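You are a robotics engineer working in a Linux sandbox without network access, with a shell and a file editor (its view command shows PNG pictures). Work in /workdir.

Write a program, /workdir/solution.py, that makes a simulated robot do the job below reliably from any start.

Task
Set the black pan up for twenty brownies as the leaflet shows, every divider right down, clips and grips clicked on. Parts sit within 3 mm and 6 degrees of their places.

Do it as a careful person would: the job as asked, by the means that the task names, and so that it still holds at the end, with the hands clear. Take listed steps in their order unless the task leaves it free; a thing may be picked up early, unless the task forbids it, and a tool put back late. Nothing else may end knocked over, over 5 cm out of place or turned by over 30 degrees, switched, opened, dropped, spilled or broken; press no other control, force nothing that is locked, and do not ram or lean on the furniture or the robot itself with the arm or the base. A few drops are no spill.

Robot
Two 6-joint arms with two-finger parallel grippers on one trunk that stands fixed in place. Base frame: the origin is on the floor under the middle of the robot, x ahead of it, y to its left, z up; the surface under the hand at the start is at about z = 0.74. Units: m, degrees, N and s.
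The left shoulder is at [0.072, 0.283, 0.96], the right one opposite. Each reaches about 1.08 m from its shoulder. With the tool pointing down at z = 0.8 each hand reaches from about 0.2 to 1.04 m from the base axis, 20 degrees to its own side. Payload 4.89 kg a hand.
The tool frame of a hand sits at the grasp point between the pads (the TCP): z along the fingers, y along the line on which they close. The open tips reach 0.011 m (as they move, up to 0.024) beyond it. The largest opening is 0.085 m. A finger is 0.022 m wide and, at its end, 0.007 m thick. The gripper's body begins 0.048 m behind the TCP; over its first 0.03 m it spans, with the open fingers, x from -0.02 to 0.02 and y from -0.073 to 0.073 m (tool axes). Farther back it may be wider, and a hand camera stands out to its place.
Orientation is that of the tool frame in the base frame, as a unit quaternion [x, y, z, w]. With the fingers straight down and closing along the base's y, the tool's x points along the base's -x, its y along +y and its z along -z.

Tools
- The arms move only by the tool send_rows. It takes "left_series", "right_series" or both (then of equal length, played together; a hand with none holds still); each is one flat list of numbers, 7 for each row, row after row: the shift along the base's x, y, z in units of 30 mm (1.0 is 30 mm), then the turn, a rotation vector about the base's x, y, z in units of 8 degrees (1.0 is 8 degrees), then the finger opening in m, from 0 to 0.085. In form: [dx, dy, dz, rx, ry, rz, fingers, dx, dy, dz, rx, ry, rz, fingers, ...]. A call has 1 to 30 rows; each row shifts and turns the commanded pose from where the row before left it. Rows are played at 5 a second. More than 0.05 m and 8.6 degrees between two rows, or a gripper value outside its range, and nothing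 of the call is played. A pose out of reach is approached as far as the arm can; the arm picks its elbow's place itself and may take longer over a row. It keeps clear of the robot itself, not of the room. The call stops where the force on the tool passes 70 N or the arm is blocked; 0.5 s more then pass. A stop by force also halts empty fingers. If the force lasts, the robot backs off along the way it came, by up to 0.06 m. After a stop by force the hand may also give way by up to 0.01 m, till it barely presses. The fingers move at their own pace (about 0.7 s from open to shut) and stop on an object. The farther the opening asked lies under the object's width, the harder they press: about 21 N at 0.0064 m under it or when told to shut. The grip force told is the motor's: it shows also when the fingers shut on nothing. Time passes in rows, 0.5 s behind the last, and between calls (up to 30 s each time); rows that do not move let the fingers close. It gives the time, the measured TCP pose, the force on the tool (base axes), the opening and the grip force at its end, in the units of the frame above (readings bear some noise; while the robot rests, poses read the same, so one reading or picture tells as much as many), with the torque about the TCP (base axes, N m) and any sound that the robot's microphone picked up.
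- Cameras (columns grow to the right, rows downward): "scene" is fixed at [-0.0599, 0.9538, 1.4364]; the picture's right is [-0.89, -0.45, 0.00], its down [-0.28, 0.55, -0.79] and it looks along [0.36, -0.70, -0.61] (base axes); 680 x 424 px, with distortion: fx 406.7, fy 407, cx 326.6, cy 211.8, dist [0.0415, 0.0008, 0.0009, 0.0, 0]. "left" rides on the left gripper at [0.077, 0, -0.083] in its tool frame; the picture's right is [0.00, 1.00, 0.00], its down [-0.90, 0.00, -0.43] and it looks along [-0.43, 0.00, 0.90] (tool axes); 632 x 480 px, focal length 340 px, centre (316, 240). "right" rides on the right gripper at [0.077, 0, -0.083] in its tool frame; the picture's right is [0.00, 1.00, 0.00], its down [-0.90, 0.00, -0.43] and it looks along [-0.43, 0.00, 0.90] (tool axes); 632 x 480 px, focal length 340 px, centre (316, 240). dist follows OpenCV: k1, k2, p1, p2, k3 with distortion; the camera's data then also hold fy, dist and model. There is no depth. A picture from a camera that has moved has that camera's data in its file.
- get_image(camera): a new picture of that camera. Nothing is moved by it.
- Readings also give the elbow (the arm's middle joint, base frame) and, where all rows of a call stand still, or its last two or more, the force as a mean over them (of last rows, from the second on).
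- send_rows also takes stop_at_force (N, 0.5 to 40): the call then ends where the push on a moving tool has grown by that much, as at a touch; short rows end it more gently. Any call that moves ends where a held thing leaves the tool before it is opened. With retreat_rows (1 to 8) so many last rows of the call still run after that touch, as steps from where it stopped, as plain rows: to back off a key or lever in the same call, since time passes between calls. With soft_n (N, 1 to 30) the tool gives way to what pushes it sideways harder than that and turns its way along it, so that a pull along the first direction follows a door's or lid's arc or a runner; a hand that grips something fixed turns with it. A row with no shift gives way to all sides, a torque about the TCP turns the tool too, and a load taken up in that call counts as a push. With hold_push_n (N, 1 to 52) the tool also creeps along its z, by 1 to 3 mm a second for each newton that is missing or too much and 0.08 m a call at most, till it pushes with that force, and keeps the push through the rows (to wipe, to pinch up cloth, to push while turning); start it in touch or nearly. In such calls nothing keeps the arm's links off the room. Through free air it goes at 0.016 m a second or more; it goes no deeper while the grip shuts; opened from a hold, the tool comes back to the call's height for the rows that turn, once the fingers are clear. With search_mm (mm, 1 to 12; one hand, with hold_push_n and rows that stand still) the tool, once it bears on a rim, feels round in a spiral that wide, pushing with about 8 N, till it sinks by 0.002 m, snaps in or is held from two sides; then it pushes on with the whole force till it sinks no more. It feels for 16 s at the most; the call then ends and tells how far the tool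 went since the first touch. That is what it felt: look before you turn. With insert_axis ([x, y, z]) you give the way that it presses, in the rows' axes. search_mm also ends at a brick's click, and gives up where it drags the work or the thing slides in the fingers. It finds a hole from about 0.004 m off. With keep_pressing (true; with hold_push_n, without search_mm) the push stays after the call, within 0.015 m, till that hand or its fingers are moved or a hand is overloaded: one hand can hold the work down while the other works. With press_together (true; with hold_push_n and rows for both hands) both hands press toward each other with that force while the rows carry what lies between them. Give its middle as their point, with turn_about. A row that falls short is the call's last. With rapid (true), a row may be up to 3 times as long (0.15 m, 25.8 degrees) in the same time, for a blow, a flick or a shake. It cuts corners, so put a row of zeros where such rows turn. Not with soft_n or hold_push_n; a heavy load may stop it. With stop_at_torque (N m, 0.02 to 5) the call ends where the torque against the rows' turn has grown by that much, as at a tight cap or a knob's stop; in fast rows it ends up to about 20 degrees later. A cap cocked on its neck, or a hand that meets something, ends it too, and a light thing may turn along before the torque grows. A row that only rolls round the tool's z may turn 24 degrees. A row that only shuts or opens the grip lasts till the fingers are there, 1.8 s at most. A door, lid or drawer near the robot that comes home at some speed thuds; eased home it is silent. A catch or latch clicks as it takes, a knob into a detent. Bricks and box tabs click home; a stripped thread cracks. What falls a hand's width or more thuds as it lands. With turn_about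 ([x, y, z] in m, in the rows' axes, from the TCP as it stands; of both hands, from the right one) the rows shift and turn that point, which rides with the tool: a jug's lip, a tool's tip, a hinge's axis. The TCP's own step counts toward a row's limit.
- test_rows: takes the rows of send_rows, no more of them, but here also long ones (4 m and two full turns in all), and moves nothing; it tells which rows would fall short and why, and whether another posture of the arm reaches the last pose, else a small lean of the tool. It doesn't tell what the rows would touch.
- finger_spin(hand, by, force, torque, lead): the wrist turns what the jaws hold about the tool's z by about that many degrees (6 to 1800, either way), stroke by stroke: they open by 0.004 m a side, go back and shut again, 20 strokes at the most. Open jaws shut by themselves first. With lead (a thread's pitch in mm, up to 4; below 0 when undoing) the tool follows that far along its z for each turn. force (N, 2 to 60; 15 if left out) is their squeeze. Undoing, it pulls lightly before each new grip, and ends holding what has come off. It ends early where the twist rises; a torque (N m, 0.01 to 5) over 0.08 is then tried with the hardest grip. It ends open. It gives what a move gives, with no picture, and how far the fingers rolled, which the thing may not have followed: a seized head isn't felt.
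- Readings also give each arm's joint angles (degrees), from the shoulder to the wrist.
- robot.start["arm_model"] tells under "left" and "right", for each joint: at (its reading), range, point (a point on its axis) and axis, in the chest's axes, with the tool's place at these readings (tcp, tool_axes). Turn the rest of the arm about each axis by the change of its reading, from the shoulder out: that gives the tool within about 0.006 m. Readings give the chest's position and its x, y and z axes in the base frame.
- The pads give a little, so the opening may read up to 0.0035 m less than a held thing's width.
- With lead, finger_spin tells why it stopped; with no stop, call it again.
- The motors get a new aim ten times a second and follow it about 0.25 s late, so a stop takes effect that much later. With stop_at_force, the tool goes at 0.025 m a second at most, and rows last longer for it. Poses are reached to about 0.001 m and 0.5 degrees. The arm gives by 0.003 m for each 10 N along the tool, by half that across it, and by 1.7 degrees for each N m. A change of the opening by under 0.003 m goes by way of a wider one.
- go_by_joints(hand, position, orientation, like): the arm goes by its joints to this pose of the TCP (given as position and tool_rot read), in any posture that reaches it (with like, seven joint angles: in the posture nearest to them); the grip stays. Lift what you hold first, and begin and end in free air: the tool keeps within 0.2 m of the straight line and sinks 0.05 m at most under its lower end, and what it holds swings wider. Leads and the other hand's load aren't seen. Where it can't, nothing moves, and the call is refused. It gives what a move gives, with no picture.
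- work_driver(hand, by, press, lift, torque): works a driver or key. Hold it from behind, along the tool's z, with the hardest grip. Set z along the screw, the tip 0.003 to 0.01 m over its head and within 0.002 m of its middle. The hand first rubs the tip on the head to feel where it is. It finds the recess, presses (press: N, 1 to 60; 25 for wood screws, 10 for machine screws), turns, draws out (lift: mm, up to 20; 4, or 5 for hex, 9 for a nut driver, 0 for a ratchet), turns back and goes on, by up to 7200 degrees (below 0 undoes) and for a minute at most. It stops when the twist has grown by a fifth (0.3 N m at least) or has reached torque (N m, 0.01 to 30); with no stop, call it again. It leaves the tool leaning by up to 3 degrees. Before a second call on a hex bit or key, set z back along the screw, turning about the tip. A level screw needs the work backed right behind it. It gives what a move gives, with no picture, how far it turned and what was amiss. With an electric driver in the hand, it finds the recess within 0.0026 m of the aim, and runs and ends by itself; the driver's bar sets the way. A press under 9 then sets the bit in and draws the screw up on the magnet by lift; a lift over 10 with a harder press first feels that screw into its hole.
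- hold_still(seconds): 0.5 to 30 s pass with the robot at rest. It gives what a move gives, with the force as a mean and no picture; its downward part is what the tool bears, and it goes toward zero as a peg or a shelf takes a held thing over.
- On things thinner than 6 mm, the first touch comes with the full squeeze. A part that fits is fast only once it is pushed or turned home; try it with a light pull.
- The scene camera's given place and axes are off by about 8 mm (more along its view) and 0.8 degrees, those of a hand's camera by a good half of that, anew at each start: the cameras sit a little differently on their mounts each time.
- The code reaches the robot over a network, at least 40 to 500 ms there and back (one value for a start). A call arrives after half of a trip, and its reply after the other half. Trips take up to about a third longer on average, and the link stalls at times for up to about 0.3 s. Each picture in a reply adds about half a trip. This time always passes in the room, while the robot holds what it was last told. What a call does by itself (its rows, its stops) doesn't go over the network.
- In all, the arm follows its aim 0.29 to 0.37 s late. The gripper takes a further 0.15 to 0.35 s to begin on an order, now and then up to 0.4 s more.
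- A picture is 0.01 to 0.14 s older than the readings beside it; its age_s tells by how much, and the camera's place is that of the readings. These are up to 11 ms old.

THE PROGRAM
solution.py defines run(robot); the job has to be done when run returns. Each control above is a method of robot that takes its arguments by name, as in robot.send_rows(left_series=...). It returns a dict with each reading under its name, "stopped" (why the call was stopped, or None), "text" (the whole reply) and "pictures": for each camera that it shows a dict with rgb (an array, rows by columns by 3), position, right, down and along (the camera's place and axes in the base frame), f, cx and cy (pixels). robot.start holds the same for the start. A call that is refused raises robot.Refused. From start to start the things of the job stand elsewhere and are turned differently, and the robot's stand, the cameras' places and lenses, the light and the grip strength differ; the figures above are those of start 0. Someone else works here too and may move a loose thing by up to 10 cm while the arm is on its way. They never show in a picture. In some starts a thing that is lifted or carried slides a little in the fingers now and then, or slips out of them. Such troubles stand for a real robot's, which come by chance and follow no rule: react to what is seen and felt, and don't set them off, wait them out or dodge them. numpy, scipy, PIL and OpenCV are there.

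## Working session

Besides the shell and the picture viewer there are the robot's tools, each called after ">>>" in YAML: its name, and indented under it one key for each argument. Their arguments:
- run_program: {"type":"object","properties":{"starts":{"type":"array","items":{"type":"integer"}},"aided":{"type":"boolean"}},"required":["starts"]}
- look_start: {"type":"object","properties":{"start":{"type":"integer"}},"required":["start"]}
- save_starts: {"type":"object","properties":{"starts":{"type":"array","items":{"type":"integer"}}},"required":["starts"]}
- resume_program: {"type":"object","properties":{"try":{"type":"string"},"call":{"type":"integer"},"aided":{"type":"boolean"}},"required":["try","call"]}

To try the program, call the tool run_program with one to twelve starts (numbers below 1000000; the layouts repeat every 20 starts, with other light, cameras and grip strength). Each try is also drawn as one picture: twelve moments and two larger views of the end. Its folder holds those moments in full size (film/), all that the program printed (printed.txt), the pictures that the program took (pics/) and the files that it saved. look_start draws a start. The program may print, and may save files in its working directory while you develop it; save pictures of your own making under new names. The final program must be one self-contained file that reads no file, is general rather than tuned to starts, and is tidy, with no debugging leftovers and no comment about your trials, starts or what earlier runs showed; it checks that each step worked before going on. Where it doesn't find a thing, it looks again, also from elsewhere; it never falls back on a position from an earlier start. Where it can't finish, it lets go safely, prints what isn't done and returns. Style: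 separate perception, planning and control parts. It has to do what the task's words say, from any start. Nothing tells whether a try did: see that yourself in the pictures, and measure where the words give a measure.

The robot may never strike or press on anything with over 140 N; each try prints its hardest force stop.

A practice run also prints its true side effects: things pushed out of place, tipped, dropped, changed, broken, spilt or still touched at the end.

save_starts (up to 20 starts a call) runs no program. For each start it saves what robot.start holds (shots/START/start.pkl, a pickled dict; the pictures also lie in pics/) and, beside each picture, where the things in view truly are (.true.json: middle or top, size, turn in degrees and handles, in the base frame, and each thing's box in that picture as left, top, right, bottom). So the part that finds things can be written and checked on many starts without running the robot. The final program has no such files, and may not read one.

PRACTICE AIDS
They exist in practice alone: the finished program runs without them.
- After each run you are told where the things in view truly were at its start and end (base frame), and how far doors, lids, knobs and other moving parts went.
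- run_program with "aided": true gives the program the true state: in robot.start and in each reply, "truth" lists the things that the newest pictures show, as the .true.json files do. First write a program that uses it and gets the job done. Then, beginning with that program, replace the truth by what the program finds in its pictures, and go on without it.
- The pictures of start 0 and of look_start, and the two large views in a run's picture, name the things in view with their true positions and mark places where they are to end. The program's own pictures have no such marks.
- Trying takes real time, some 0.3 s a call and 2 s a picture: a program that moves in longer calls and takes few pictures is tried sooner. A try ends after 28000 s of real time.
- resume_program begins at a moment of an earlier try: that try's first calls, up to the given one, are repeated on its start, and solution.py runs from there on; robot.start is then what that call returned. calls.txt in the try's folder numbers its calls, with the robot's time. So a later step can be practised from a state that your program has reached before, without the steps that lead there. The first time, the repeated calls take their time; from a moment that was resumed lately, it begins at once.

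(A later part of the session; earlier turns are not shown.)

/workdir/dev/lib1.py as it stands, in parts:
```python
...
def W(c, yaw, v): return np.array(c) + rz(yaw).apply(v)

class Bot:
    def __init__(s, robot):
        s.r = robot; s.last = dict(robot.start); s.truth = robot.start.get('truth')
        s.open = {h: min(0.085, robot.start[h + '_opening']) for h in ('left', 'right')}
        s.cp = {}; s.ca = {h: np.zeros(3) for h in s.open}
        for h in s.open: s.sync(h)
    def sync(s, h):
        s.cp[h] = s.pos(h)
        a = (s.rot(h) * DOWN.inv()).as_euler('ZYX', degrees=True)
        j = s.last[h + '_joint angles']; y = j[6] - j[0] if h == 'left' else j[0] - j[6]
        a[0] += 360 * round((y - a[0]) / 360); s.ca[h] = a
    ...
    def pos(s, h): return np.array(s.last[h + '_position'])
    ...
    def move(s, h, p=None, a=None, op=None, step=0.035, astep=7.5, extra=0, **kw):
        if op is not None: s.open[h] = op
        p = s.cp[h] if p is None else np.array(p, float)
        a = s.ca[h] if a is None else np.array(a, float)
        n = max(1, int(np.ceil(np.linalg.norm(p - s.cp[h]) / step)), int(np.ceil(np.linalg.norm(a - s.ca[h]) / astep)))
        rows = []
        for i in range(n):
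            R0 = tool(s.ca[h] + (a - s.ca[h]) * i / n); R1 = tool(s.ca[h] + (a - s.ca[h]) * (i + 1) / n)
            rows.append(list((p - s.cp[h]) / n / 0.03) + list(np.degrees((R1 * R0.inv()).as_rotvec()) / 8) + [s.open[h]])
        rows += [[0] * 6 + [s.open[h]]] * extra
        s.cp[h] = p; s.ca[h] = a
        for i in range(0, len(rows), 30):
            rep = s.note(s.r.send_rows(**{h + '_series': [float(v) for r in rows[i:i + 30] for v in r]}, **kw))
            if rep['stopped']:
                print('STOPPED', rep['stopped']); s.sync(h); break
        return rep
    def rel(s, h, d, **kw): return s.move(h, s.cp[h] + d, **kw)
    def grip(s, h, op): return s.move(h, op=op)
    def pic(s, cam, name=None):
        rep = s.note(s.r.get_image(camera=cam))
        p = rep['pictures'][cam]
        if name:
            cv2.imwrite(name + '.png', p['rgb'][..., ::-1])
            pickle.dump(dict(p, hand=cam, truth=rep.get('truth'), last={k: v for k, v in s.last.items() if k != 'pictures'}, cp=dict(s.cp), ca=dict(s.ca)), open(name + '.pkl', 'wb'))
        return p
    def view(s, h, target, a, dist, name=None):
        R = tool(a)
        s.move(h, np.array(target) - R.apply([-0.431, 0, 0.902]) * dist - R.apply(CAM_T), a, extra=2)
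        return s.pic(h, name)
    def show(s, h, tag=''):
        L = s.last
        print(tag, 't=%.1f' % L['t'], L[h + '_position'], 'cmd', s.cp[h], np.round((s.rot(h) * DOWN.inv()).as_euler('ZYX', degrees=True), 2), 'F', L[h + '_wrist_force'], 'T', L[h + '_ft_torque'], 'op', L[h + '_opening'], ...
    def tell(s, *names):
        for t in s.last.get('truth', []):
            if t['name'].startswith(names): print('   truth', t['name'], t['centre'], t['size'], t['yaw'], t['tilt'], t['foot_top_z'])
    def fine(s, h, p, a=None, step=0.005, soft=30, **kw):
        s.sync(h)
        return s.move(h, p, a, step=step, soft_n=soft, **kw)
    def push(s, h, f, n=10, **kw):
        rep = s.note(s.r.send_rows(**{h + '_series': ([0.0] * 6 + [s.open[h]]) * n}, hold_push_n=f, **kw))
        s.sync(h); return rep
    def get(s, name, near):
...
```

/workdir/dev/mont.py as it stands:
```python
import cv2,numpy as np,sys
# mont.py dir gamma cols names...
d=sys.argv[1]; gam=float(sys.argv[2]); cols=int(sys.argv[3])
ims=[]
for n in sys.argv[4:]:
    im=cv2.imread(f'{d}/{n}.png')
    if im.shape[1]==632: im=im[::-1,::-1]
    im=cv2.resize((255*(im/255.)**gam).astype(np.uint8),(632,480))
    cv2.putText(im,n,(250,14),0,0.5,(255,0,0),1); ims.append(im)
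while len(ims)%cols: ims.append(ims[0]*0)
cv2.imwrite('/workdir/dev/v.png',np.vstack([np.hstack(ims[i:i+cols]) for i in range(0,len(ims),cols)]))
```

View /workdir/dev/v.png

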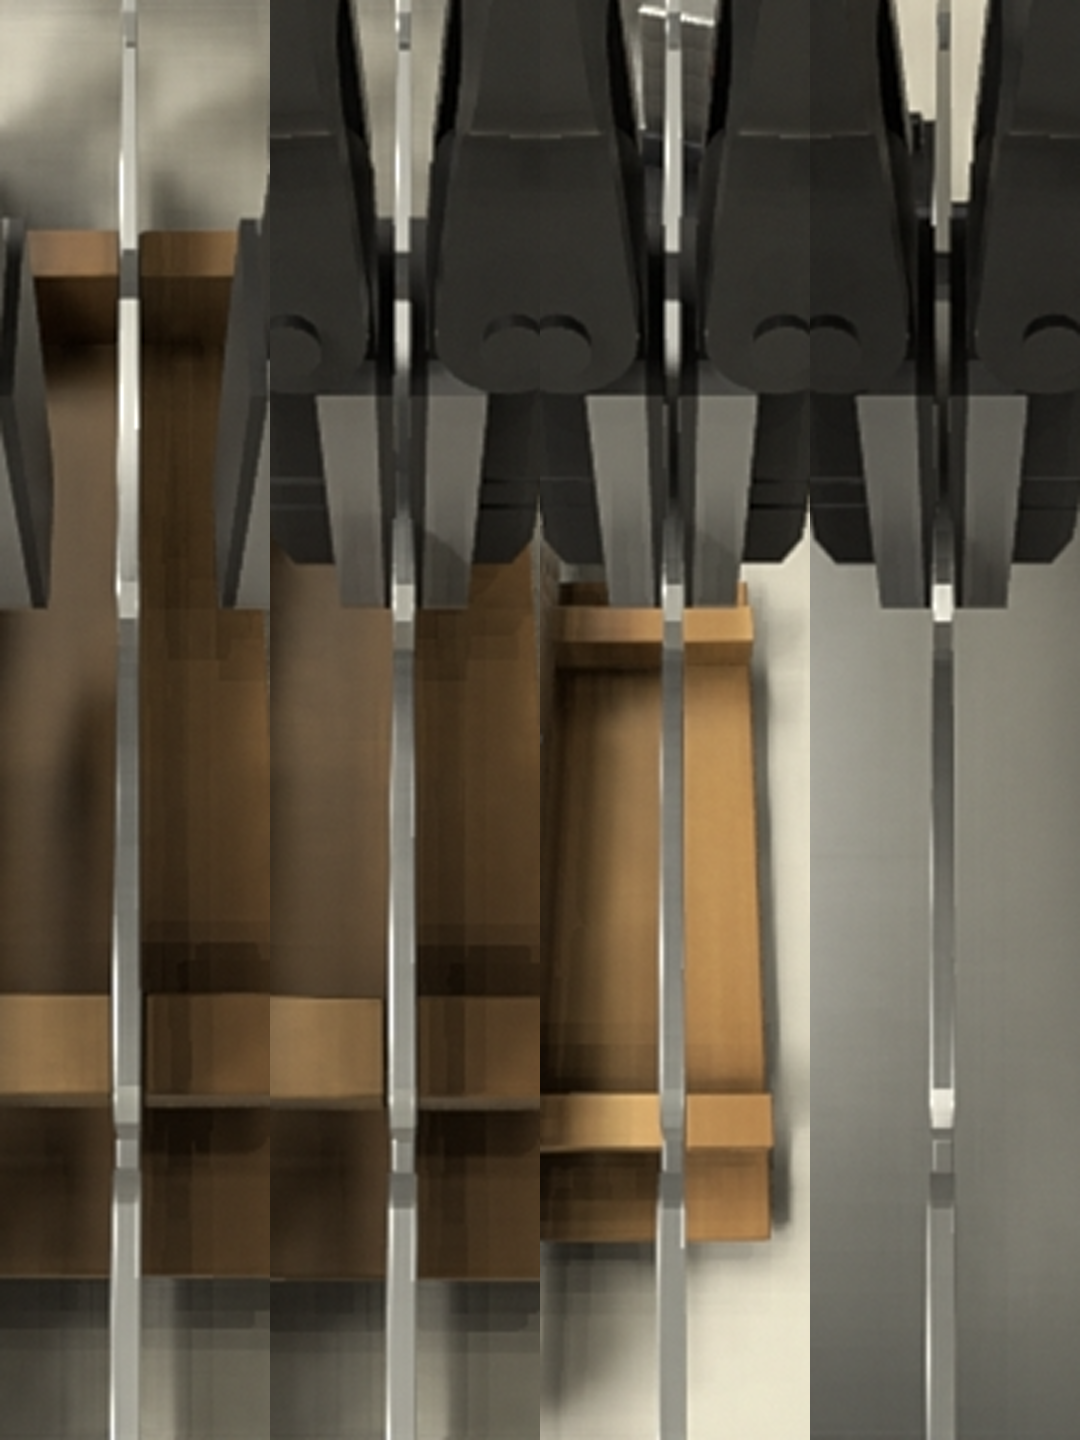

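```bash
cd /workdir; tail -3 runs/008*/calls.txt; python3 - <<'E'
s=open('dev/lib1.py').read()
s=s.replace("""        s.sync(h)
        return s.move(h, p, a, step=step, soft_n=soft, **kw)""","""        s.cp[h] = s.pos(h)
        return s.move(h, p, a, step=step, soft_n=soft, **kw)""")
s=s.replace("s.sync(h); return rep","s.cp[h] = s.pos(h); return rep").replace("rep['stopped']); s.sync(h); break","rep['stopped'][:90]); s.cp[h] = s.pos(h); break")
open('dev/lib1.py','w').write(s)
E
cat > dev/e8.py <<'E'
def run(robot):
    b = Bot(robot); b.open['right'] = 0.0
    pan, py = np.array([0.4808, 0.1256, 0.74]), -94.14
    hol, hy = np.array([0.40497, -0.2056, 0.74]), -76.58
    b.open['left'] = 0.085
    b.view('left', W(pan, py, [0.0, 0.02, 0.07]), [py + 90 - 30, -20, 0], 0.30, 'side0')
    h = 'right'
    def place(name, t, yaw, z0, z1):
        b.move(h, t + [0, 0, z0 + 0.01], [yaw, 0, 0], step=0.02)
        b.fine(h, t + [0, 0, z0]); b.show(h, name + ' above'); b.pic('left', name + '_side'); b.pic(h, name + '_own')
        b.fine(h, t + [0, 0, z1 - 0.003], step=0.004, soft=2, stop_at_force=4); b.show(h, name + ' down')
        b.grip(h, 0.012); b.rel(h, [0, 0, 0.08], step=0.02); b.pic('left', name + '_after'); b.tell(name[:4], 'lift', 'squ')
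    def fetch(k, off, yaw):
        g = W(hol, hy, [off, k * 0.033, 0.048 - 0.020 + 0.024])
        b.move(h, g + [0, 0, 0.09], [yaw, 0, 0], op=0.018); b.move(h, g + [0, 0, 0.035], step=0.02); b.fine(h, g)
        b.grip(h, 0); b.fine(h, g + [0, 0, 0.02]); b.rel(h, [0, 0, 0.09], step=0.03); b.show(h, 'held')
    zs = 0.009 + 0.02 + 0.024
    place('long2', W(pan, py, [0, 0.046, 0]), py + 180, zs + 0.045, zs)
    fetch(2, 0, hy + 180); place('long1', W(pan, py, [0, 0, 0]), py + 180, zs + 0.085, zs)
    fetch(1, 0, hy + 180); place('long0', W(pan, py, [0, -0.046, 0]), py + 180, zs + 0.055, zs)
    b.view('left', W(pan, py, [0.0, 0.0, 0.07]), [py, -15, 0], 0.33, 'side1')
    fetch(0, 0.023, hy + 180); place('short0', W(pan, py, [-0.069, -0.023, 0]), py + 90, zs + 0.055, zs)
    fetch(-1, 0.023, hy + 180); place('short1', W(pan, py, [-0.023, -0.023, 0]), py + 90, zs + 0.055, zs)
E
cat dev/lib1.py dev/e8.py > solution.py
```

```text
46 66.8 s get_image
47 69.7 s send_rows
48 69.7 s get_image
```

>>> resume_program:
  try: "008_start0"
  call: 48
  aided: true

```text
start 0: the program ran to its end; ended at 173 s after 68 calls; force stops 0; side effects: none; picture: runs/009_start0/film.png
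truly, at the start (base frame, m): square-cornered baking pan middle [0.481, 0.126, 0.768], turned -94.0 degrees; lifting insert middle [0.419, 0.584, 0.78], turned 31.0 degrees; long divider middle [0.437, -0.198, 0.768], turned -77.0 degrees; long divider middle [0.469, -0.19, 0.768], turned -77.0 degrees; long divider middle [0.501, -0.183, 0.768], turned -77.0 degrees; short divider middle [0.309, -0.229, 0.768], turned -77.0 degrees; short divider middle [0.341, -0.221, 0.768], turned -77.0 degrees; short divider middle [0.373, -0.213, 0.768], turned -77.0 degrees; short divider middle [0.405, -0.206, 0.768], turned -77.0 degrees; rim clip middle [0.288, 0.225, 0.748], turned -68.0 degrees; handle grip middle [0.318, 0.314, 0.749], turned 180.0 degrees; rim clip middle [0.316, 0.146, 0.748], turned -156.0 degrees; handle grip middle [0.307, -0.037, 0.749], turned -134.0 degrees; leaflet middle [0.736, 0.079, 0.873], turned -92.0 degrees; strip holder middle [0.405, -0.206, 0.751], turned -77.0 degrees
truly, at the end (base frame, m): square-cornered baking pan middle [0.481, 0.126, 0.768], turned -94.0 degrees; lifting insert middle [0.48, 0.125, 0.787], turned 86.0 degrees; long divider middle [0.434, 0.128, 0.77], turned -94.0 degrees; long divider middle [0.48, 0.126, 0.77], turned -94.0 degrees; long divider middle [0.526, 0.122, 0.77], turned -94.0 degrees; short divider middle [0.307, -0.233, 0.768], turned -73.0 degrees; short divider middle [0.339, -0.224, 0.768], turned -72.0 degrees; short divider middle [0.482, 0.149, 0.77], turned 176.0 degrees; short divider middle [0.484, 0.175, 0.789], turned -179.0 degrees; rim clip middle [0.288, 0.225, 0.748], turned -68.0 degrees; handle grip middle [0.318, 0.314, 0.749], turned 180.0 degrees; rim clip middle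 [0.316, 0.146, 0.748], turned -156.0 degrees; handle grip middle [0.307, -0.037, 0.749], turned -134.0 degrees; leaflet middle [0.736, 0.079, 0.873], turned -92.0 degrees; strip holder middle [0.402, -0.204, 0.751], turned -72.0 degrees
 0.77] [0.23, 0.002, 0.04] -94.0 0 [0.75, 0.79]
held t=140.0 [0.4083, -0.2287, 0.9006] cmd [ 0.4103 -0.228   0.902 ] [103.81   0.23   0.11] F [-0.1, 0.6, 0.1] T [0.01, 0.0, 0.02] op 0.0021 15.3 None []
short0 above t=146.1 [0.4588, 0.1734, 0.8612] cmd [0.4628 0.1961 0.848 ] [ 1.83  0.35 -0.22] F [-0.3, 0.6, 0.6] T [-0.02, 0.02, -0.01] op 0.0021 14.8 None []
short0 down t=147.3 [0.4583, 0.1743, 0.8591] cmd [0.4628 0.1961 0.79  ] [ 1.83  0.35 -0.22] F [0.2, -0.1, 0.6] T [0.0, 0.03, 0.0] op 0.0021 14.2 None []
   truth square-cornered baking pan [0.481, 0.126, 0.768] [0.327, 0.195, 0.057] -94.0 0 [0.74, 0.797]
   truth lifting insert [0.481, 0.125, 0.787] [0.238, 0.186, 0.08] 86.0 0 [0.747, 0.827]
   truth short divider [0.309, -0.229, 0.768] [0.184, 0.002, 0.04] -77.0 0 [0.748, 0.788]
   truth short divider [0.341, -0.221, 0.768] [0.184, 0.002, 0.04] -77.0 0 [0.748, 0.788]
   truth short divider [0.373, -0.213, 0.768] [0.184, 0.002, 0.04] -77.0 0 [0.748, 0.788]
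   truth short divider [0.486, 0.177, 0.801] [0.184, 0.002, 0.04] 179.0 8 [0.77, 0.831]
held t=161.6 [0.3787, -0.2342, 0.9028] cmd [ 0.3782 -0.2356  0.902 ] [109.12   0.32   0.05] F [-0.4, 0.1, -1.2] T [-0.03, -0.03, -0.02] op 0.0022 14.7 None []
short1 above t=167.7 [0.4603, 0.1497, 0.8486] cmd [0.4595 0.1502 0.848 ] [ 1.95  0.35 -0.22] F [0.1, -1.1, -0.4] T [-0.02, -0.03, 0.0] op 0.0022 15.2 None []
STOPPED stopped in row 6 (right hand): the force on the tool changed by as much as was asked; the 
short1 down t=169.7 [0.4594, 0.1502, 0.8337] cmd [0.4594 0.1502 0.8337] [ 1.37  0.35 -0.11] F [0.1, 0.0, -0.5] T [0.01, 0.01, -0.01] op 0.0022 15.4 stopped in row 6 (right hand): the force on the tool changed by as much as was asked; the commanded pose now lies on the row's line, as far along as the tool got ["stopped in row 6 (right hand): the force on the tool changed by as much as was asked; the commanded pose now lies on the row's line, as far along as the tool got"]
   truth square-cornered baking pan [0.481, 0.126, 0.768] [0.327, 0.195, 0.057] -94.0 0 [0.74, 0.797]
   truth lifting insert [0.48, 0.125, 0.787] [0.238, 0.186, 0.08] 86.0 0 [0.747, 0.827]
   truth short divider [0.307, -0.233, 0.768] [0.184, 0.002, 0.04] -73.0 0 [0.748, 0.788]
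   truth short divider [0.339, -0.224, 0.768] [0.184, 0.002, 0.04] -72.0 0 [0.748, 0.788]
   truth short divider [0.482, 0.149, 0.77] [0.184, 0.002, 0.04] 176.0 2 [0.75, 0.79]
   truth short divider [0.484, 0.175, 0.789] [0.184, 0.002, 0.04] -179.0 0 [0.769, 0.809]
```

```bash
cd /workdir; grep -v "truth" runs/009*/printed.txt | cut -c1-200;  grep "truth long" runs/009*/printed.txt | head -9; python3 dev/mont.py runs/009* 0.8 3 long2_side long1_side long0_side long0_after short0_side short0_own short0_after short1_side short1_after
```

```text
long2 above t=74.0 [0.5262, 0.1228, 0.8376] cmd [0.5267 0.1223 0.838 ] [85.87  0.24 -0.09] F [-0.1, -0.2, 0.1] T [0.05, -0.01, -0.01] op 0.002 15.4 None []
STOPPED stopped in row 12 (right hand): the force on the tool changed by as much as was asked; the
long2 down t=77.4 [0.527, 0.1225, 0.794] cmd [0.527  0.1225 0.794 ] [85.87  0.24 -0.09] F [0.4, -0.6, 1.4] T [0.03, 0.0, -0.06] op 0.002 14.6 stopped in row 12 (right hand): the force on the tool chan
held t=91.9 [0.4686, -0.1889, 0.9021] cmd [ 0.4692 -0.1903  0.902 ] [103.65   0.32   0.04] F [-0.2, -0.3, -0.8] T [0.02, 0.01, 0.02] op 0.002 14.8 None []
long1 above t=97.0 [0.4812, 0.1258, 0.8779] cmd [0.4808 0.1256 0.878 ] [86.03  0.4  -0.1 ] F [0.4, -0.4, -1.2] T [0.03, -0.02, 0.02] op 0.002 14.5 None []
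STOPPED stopped in row 22 (right hand): the force on the tool changed by as much as was asked; the
long1 down t=102.5 [0.4814, 0.1257, 0.7938] cmd [0.4814 0.1257 0.7938] [85.87  0.4  -0.1 ] F [-0.5, 0.2, 0.1] T [0.07, -0.03, 0.0] op 0.002 15.1 stopped in row 22 (right hand): the force on the tool c
held t=117.0 [0.4359, -0.1985, 0.9028] cmd [ 0.4371 -0.1979  0.902 ] [103.49   0.34  -0.12] F [0.9, 0.7, -0.3] T [0.01, -0.03, 0.0] op 0.002 14.9 None []
long0 above t=122.1 [0.4372, 0.1262, 0.8556] cmd [0.4349 0.1289 0.848 ] [86.35  0.41  0.07] F [0.0, -0.4, -0.4] T [-0.04, 0.04, 0.01] op 0.002 15.0 None []
long0 down t=123.5 [0.4373, 0.126, 0.8491] cmd [0.4349 0.1289 0.79  ] [86.35  0.41  0.07] F [0.4, -0.1, -0.6] T [-0.03, 0.01, 0.0] op 0.002 15.1 None []
held t=140.0 [0.4083, -0.2287, 0.9006] cmd [ 0.4103 -0.228   0.902 ] [103.81   0.23   0.11] F [-0.1, 0.6, 0.1] T [0.01, 0.0, 0.02] op 0.0021 15.3 None []
short0 above t=146.1 [0.4588, 0.1734, 0.8612] cmd [0.4628 0.1961 0.848 ] [ 1.83  0.35 -0.22] F [-0.3, 0.6, 0.6] T [-0.02, 0.02, -0.01] op 0.0021 14.8 None []
short0 down t=147.3 [0.4583, 0.1743, 0.8591] cmd [0.4628 0.1961 0.79  ] [ 1.83  0.35 -0.22] F [0.2, -0.1, 0.6] T [0.0, 0.03, 0.0] op 0.0021 14.2 None []
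held t=161.6 [0.3787, -0.2342, 0.9028] cmd [ 0.3782 -0.2356  0.902 ] [109.12   0.32   0.05] F [-0.4, 0.1, -1.2] T [-0.03, -0.03, -0.02] op 0.0022 14.7 None []
short1 above t=167.7 [0.4603, 0.1497, 0.8486] cmd [0.4595 0.1502 0.848 ] [ 1.95  0.35 -0.22] F [0.1, -1.1, -0.4] T [-0.02, -0.03, 0.0] op 0.0022 15.2 None []
STOPPED stopped in row 6 (right hand): the force on the tool changed by as much as was asked; the 
short1 down t=169.7 [0.4594, 0.1502, 0.8337] cmd [0.4594 0.1502 0.8337] [ 1.37  0.35 -0.11] F [0.1, 0.0, -0.5] T [0.01, 0.01, -0.01] op 0.0022 15.4 stopped in row 6 (right hand): the force on the tool
   truth long divider [0.437, -0.198, 0.768] [0.23, 0.002, 0.04] -77.0 0 [0.748, 0.788]
   truth long divider [0.469, -0.19, 0.768] [0.23, 0.002, 0.04] -77.0 0 [0.748, 0.788]
   truth long divider [0.527, 0.122, 0.77] [0.23, 0.002, 0.04] -94.0 0 [0.75, 0.79]
   truth long divider [0.437, -0.198, 0.768] [0.23, 0.002, 0.04] -77.0 0 [0.748, 0.788]
   truth long divider [0.481, 0.126, 0.77] [0.23, 0.002, 0.04] -94.0 0 [0.75, 0.79]
   truth long divider [0.527, 0.122, 0.77] [0.23, 0.002, 0.04] -94.0 0 [0.75, 0.79]
   truth long divider [0.436, 0.129, 0.792] [0.23, 0.002, 0.04] -94.0 7 [0.759, 0.825]
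   truth long divider [0.481, 0.126, 0.77] [0.23, 0.002, 0.04] -94.0 0 [0.75, 0.79]
   truth long divider [0.527, 0.122, 0.77] [0.23, 0.002, 0.04] -94.0 0 [0.75, 0.79]
```

View /workdir/dev/v.png

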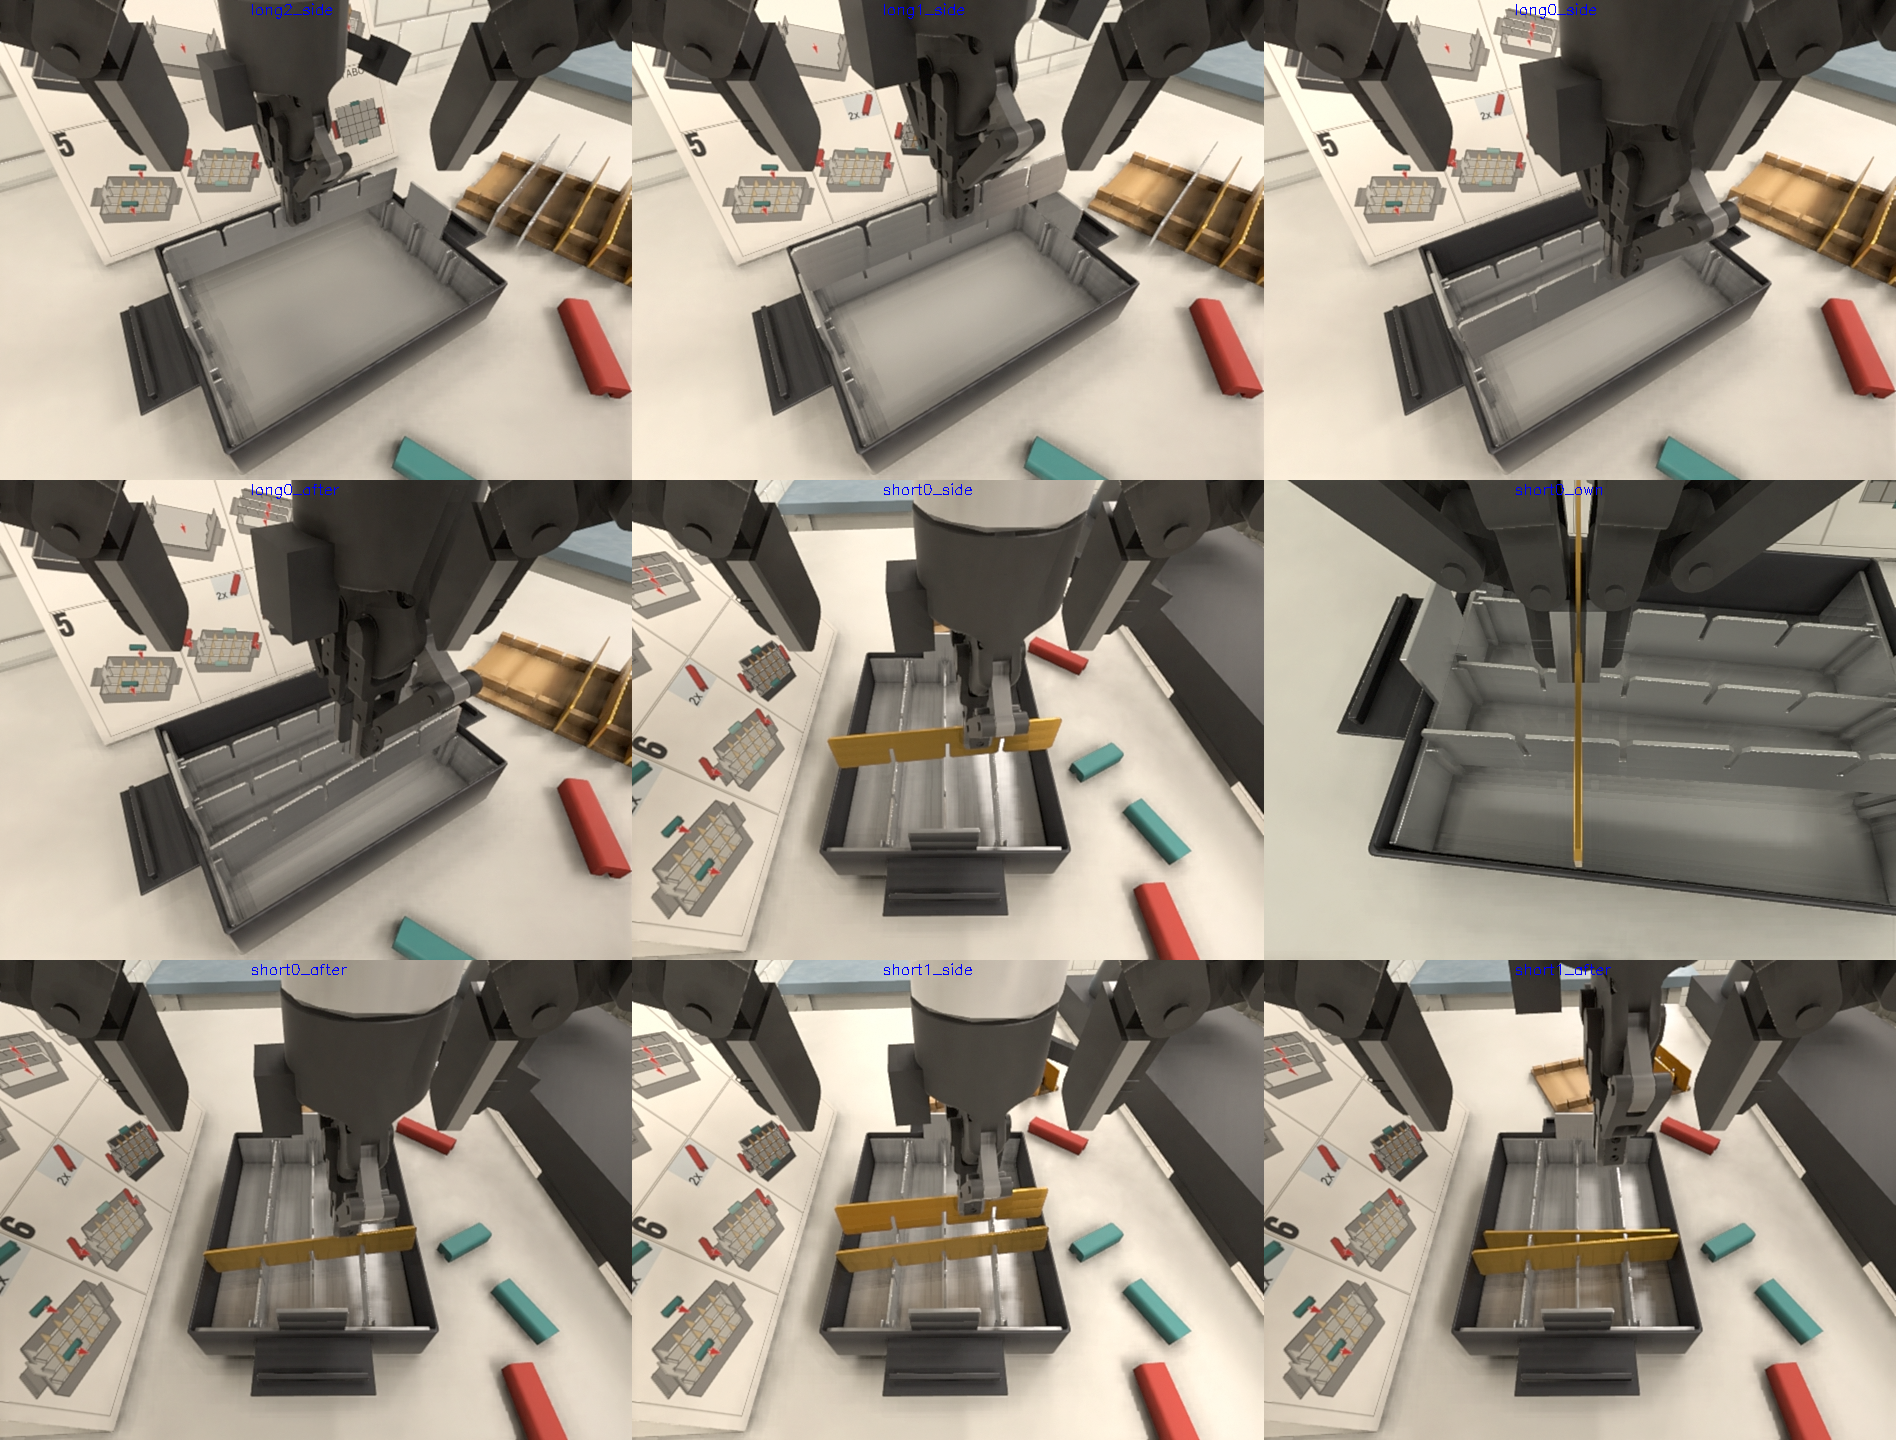

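```bash
cd /workdir; ls; ls dev runs; cat dev/lib1.py; cat dev/e8.py
```

```text
dev
pics
runs
shots
solution.py
start0
dev:
P.pkl
P1.pkl
P2.pkl
P3.pkl
crop.py
e1.py
e2.py
e3.py
e4.py
e5.py
e6.py
e7.py
e8.py
g1.py
g2.py
g3.py
g4.py
geo.py
lay.py
lib0.py
lib1.py
m0.png
m12.png
m18.png
m6.png
mont.py
v.png
v1.png
v2.png

runs:
002_start0
003_start0
004_start0
005_start0
006_start0
007_start0
008_start0
009_start0
import numpy as np, cv2, time, pickle
from scipy.spatial.transform import Rotation as Rot
np.set_printoptions(precision=4, suppress=True, linewidth=200)
DOWN = Rot.from_quat([0, 1, 0, 0])
CAM_T = np.array([0.077, 0, -0.083])
def rz(d): return Rot.from_euler('z', d, degrees=True)
def tool(a): return Rot.from_euler('ZYX', a, degrees=True) * DOWN
def W(c, yaw, v): return np.array(c) + rz(yaw).apply(v)

class Bot:
    def __init__(s, robot):
        s.r = robot; s.last = dict(robot.start); s.truth = robot.start.get('truth')
        s.open = {h: min(0.085, robot.start[h + '_opening']) for h in ('left', 'right')}
        s.cp = {}; s.ca = {h: np.zeros(3) for h in s.open}
        for h in s.open: s.sync(h)
    def sync(s, h):
        s.cp[h] = s.pos(h)
        a = (s.rot(h) * DOWN.inv()).as_euler('ZYX', degrees=True)
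        j = s.last[h + '_joint angles']; y = j[6] - j[0] if h == 'left' else j[0] - j[6]
        a[0] += 360 * round((y - a[0]) / 360); s.ca[h] = a
    def note(s, rep):
        s.last.update(rep); return rep
    def pos(s, h): return np.array(s.last[h + '_position'])
    def rot(s, h): return Rot.from_quat(s.last[h + '_tool_rot'])
    def move(s, h, p=None, a=None, op=None, step=0.035, astep=7.5, extra=0, **kw):
        if op is not None: s.open[h] = op
        p = s.cp[h] if p is None else np.array(p, float)
        a = s.ca[h] if a is None else np.array(a, float)
        n = max(1, int(np.ceil(np.linalg.norm(p - s.cp[h]) / step)), int(np.ceil(np.linalg.norm(a - s.ca[h]) / astep)))
        rows = []
        for i in range(n):
            R0 = tool(s.ca[h] + (a - s.ca[h]) * i / n); R1 = tool(s.ca[h] + (a - s.ca[h]) * (i + 1) / n)
            rows.append(list((p - s.cp[h]) / n / 0.03) + list(np.degrees((R1 * R0.inv()).as_rotvec()) / 8) + [s.open[h]])
        rows += [[0] * 6 + [s.open[h]]] * extra
        s.cp[h] = p; s.ca[h] = a
        for i in range(0, len(rows), 30):
            rep = s.note(s.r.send_rows(**{h + '_series': [float(v) for r in rows[i:i + 30] for v in r]}, **kw))
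            if rep['stopped']:
                print('STOPPED', rep['stopped'][:90]); s.cp[h] = s.pos(h); break
        return rep
    def rel(s, h, d, **kw): return s.move(h, s.cp[h] + d, **kw)
    def grip(s, h, op): return s.move(h, op=op)
    def pic(s, cam, name=None):
        rep = s.note(s.r.get_image(camera=cam))
        p = rep['pictures'][cam]
        if name:
            cv2.imwrite(name + '.png', p['rgb'][..., ::-1])
            pickle.dump(dict(p, hand=cam, truth=rep.get('truth'), last={k: v for k, v in s.last.items() if k != 'pictures'}, cp=dict(s.cp), ca=dict(s.ca)), open(name + '.pkl', 'wb'))
        return p
    def view(s, h, target, a, dist, name=None):
        R = tool(a)
        s.move(h, np.array(target) - R.apply([-0.431, 0, 0.902]) * dist - R.apply(CAM_T), a, extra=2)
        return s.pic(h, name)
    def show(s, h, tag=''):
        L = s.last
        print(tag, 't=%.1f' % L['t'], L[h + '_position'], 'cmd', s.cp[h], np.round((s.rot(h) * DOWN.inv()).as_euler('ZYX', degrees=True), 2), 'F', L[h + '_wrist_force'], 'T', L[h + '_ft_torque'], 'op', L[h + '_opening'], L[h + '_finger_force'], L.get('stopped'), [l for l in L['text'].split('\n') if not l.startswith(('left', 'right', 'chest', 't:'))])
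    def tell(s, *names):
        for t in s.last.get('truth', []):
            if t['name'].startswith(names): print('   truth', t['name'], t['centre'], t['size'], t['yaw'], t['tilt'], t['foot_top_z'])
    def fine(s, h, p, a=None, step=0.005, soft=30, **kw):
        s.cp[h] = s.pos(h)
        return s.move(h, p, a, step=step, soft_n=soft, **kw)
    def push(s, h, f, n=10, **kw):
        rep = s.note(s.r.send_rows(**{h + '_series': ([0.0] * 6 + [s.open[h]]) * n}, hold_push_n=f, **kw))
        s.cp[h] = s.pos(h); return rep
    def get(s, name, near):
        L = [t for t in s.last['truth'] if t['name'].startswith(name)]
        return min(L, key=lambda t: np.linalg.norm(np.array(t['centre'][:2]) - near[:2]))
def run(robot):
    b = Bot(robot); b.open['right'] = 0.0
    pan, py = np.array([0.4808, 0.1256, 0.74]), -94.14
    hol, hy = np.array([0.40497, -0.2056, 0.74]), -76.58
    b.open['left'] = 0.085
    b.view('left', W(pan, py, [0.0, 0.02, 0.07]), [py + 90 - 30, -20, 0], 0.30, 'side0')
    h = 'right'
    def place(name, t, yaw, z0, z1):
        b.move(h, t + [0, 0, z0 + 0.01], [yaw, 0, 0], step=0.02)
        b.fine(h, t + [0, 0, z0]); b.show(h, name + ' above'); b.pic('left', name + '_side'); b.pic(h, name + '_own')
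        b.fine(h, t + [0, 0, z1 - 0.003], step=0.004, soft=2, stop_at_force=4); b.show(h, name + ' down')
        b.grip(h, 0.012); b.rel(h, [0, 0, 0.08], step=0.02); b.pic('left', name + '_after'); b.tell(name[:4], 'lift', 'squ')
    def fetch(k, off, yaw):
        g = W(hol, hy, [off, k * 0.033, 0.048 - 0.020 + 0.024])
        b.move(h, g + [0, 0, 0.09], [yaw, 0, 0], op=0.018); b.move(h, g + [0, 0, 0.035], step=0.02); b.fine(h, g)
        b.grip(h, 0); b.fine(h, g + [0, 0, 0.02]); b.rel(h, [0, 0, 0.09], step=0.03); b.show(h, 'held')
    zs = 0.009 + 0.02 + 0.024
    place('long2', W(pan, py, [0, 0.046, 0]), py + 180, zs + 0.045, zs)
    fetch(2, 0, hy + 180); place('long1', W(pan, py, [0, 0, 0]), py + 180, zs + 0.085, zs)
    fetch(1, 0, hy + 180); place('long0', W(pan, py, [0, -0.046, 0]), py + 180, zs + 0.055, zs)
    b.view('left', W(pan, py, [0.0, 0.0, 0.07]), [py, -15, 0], 0.33, 'side1')
    fetch(0, 0.023, hy + 180); place('short0', W(pan, py, [-0.069, -0.023, 0]), py + 90, zs + 0.055, zs)
    fetch(-1, 0.023, hy + 180); place('short1', W(pan, py, [-0.023, -0.023, 0]), py + 90, zs + 0.055, zs)
```

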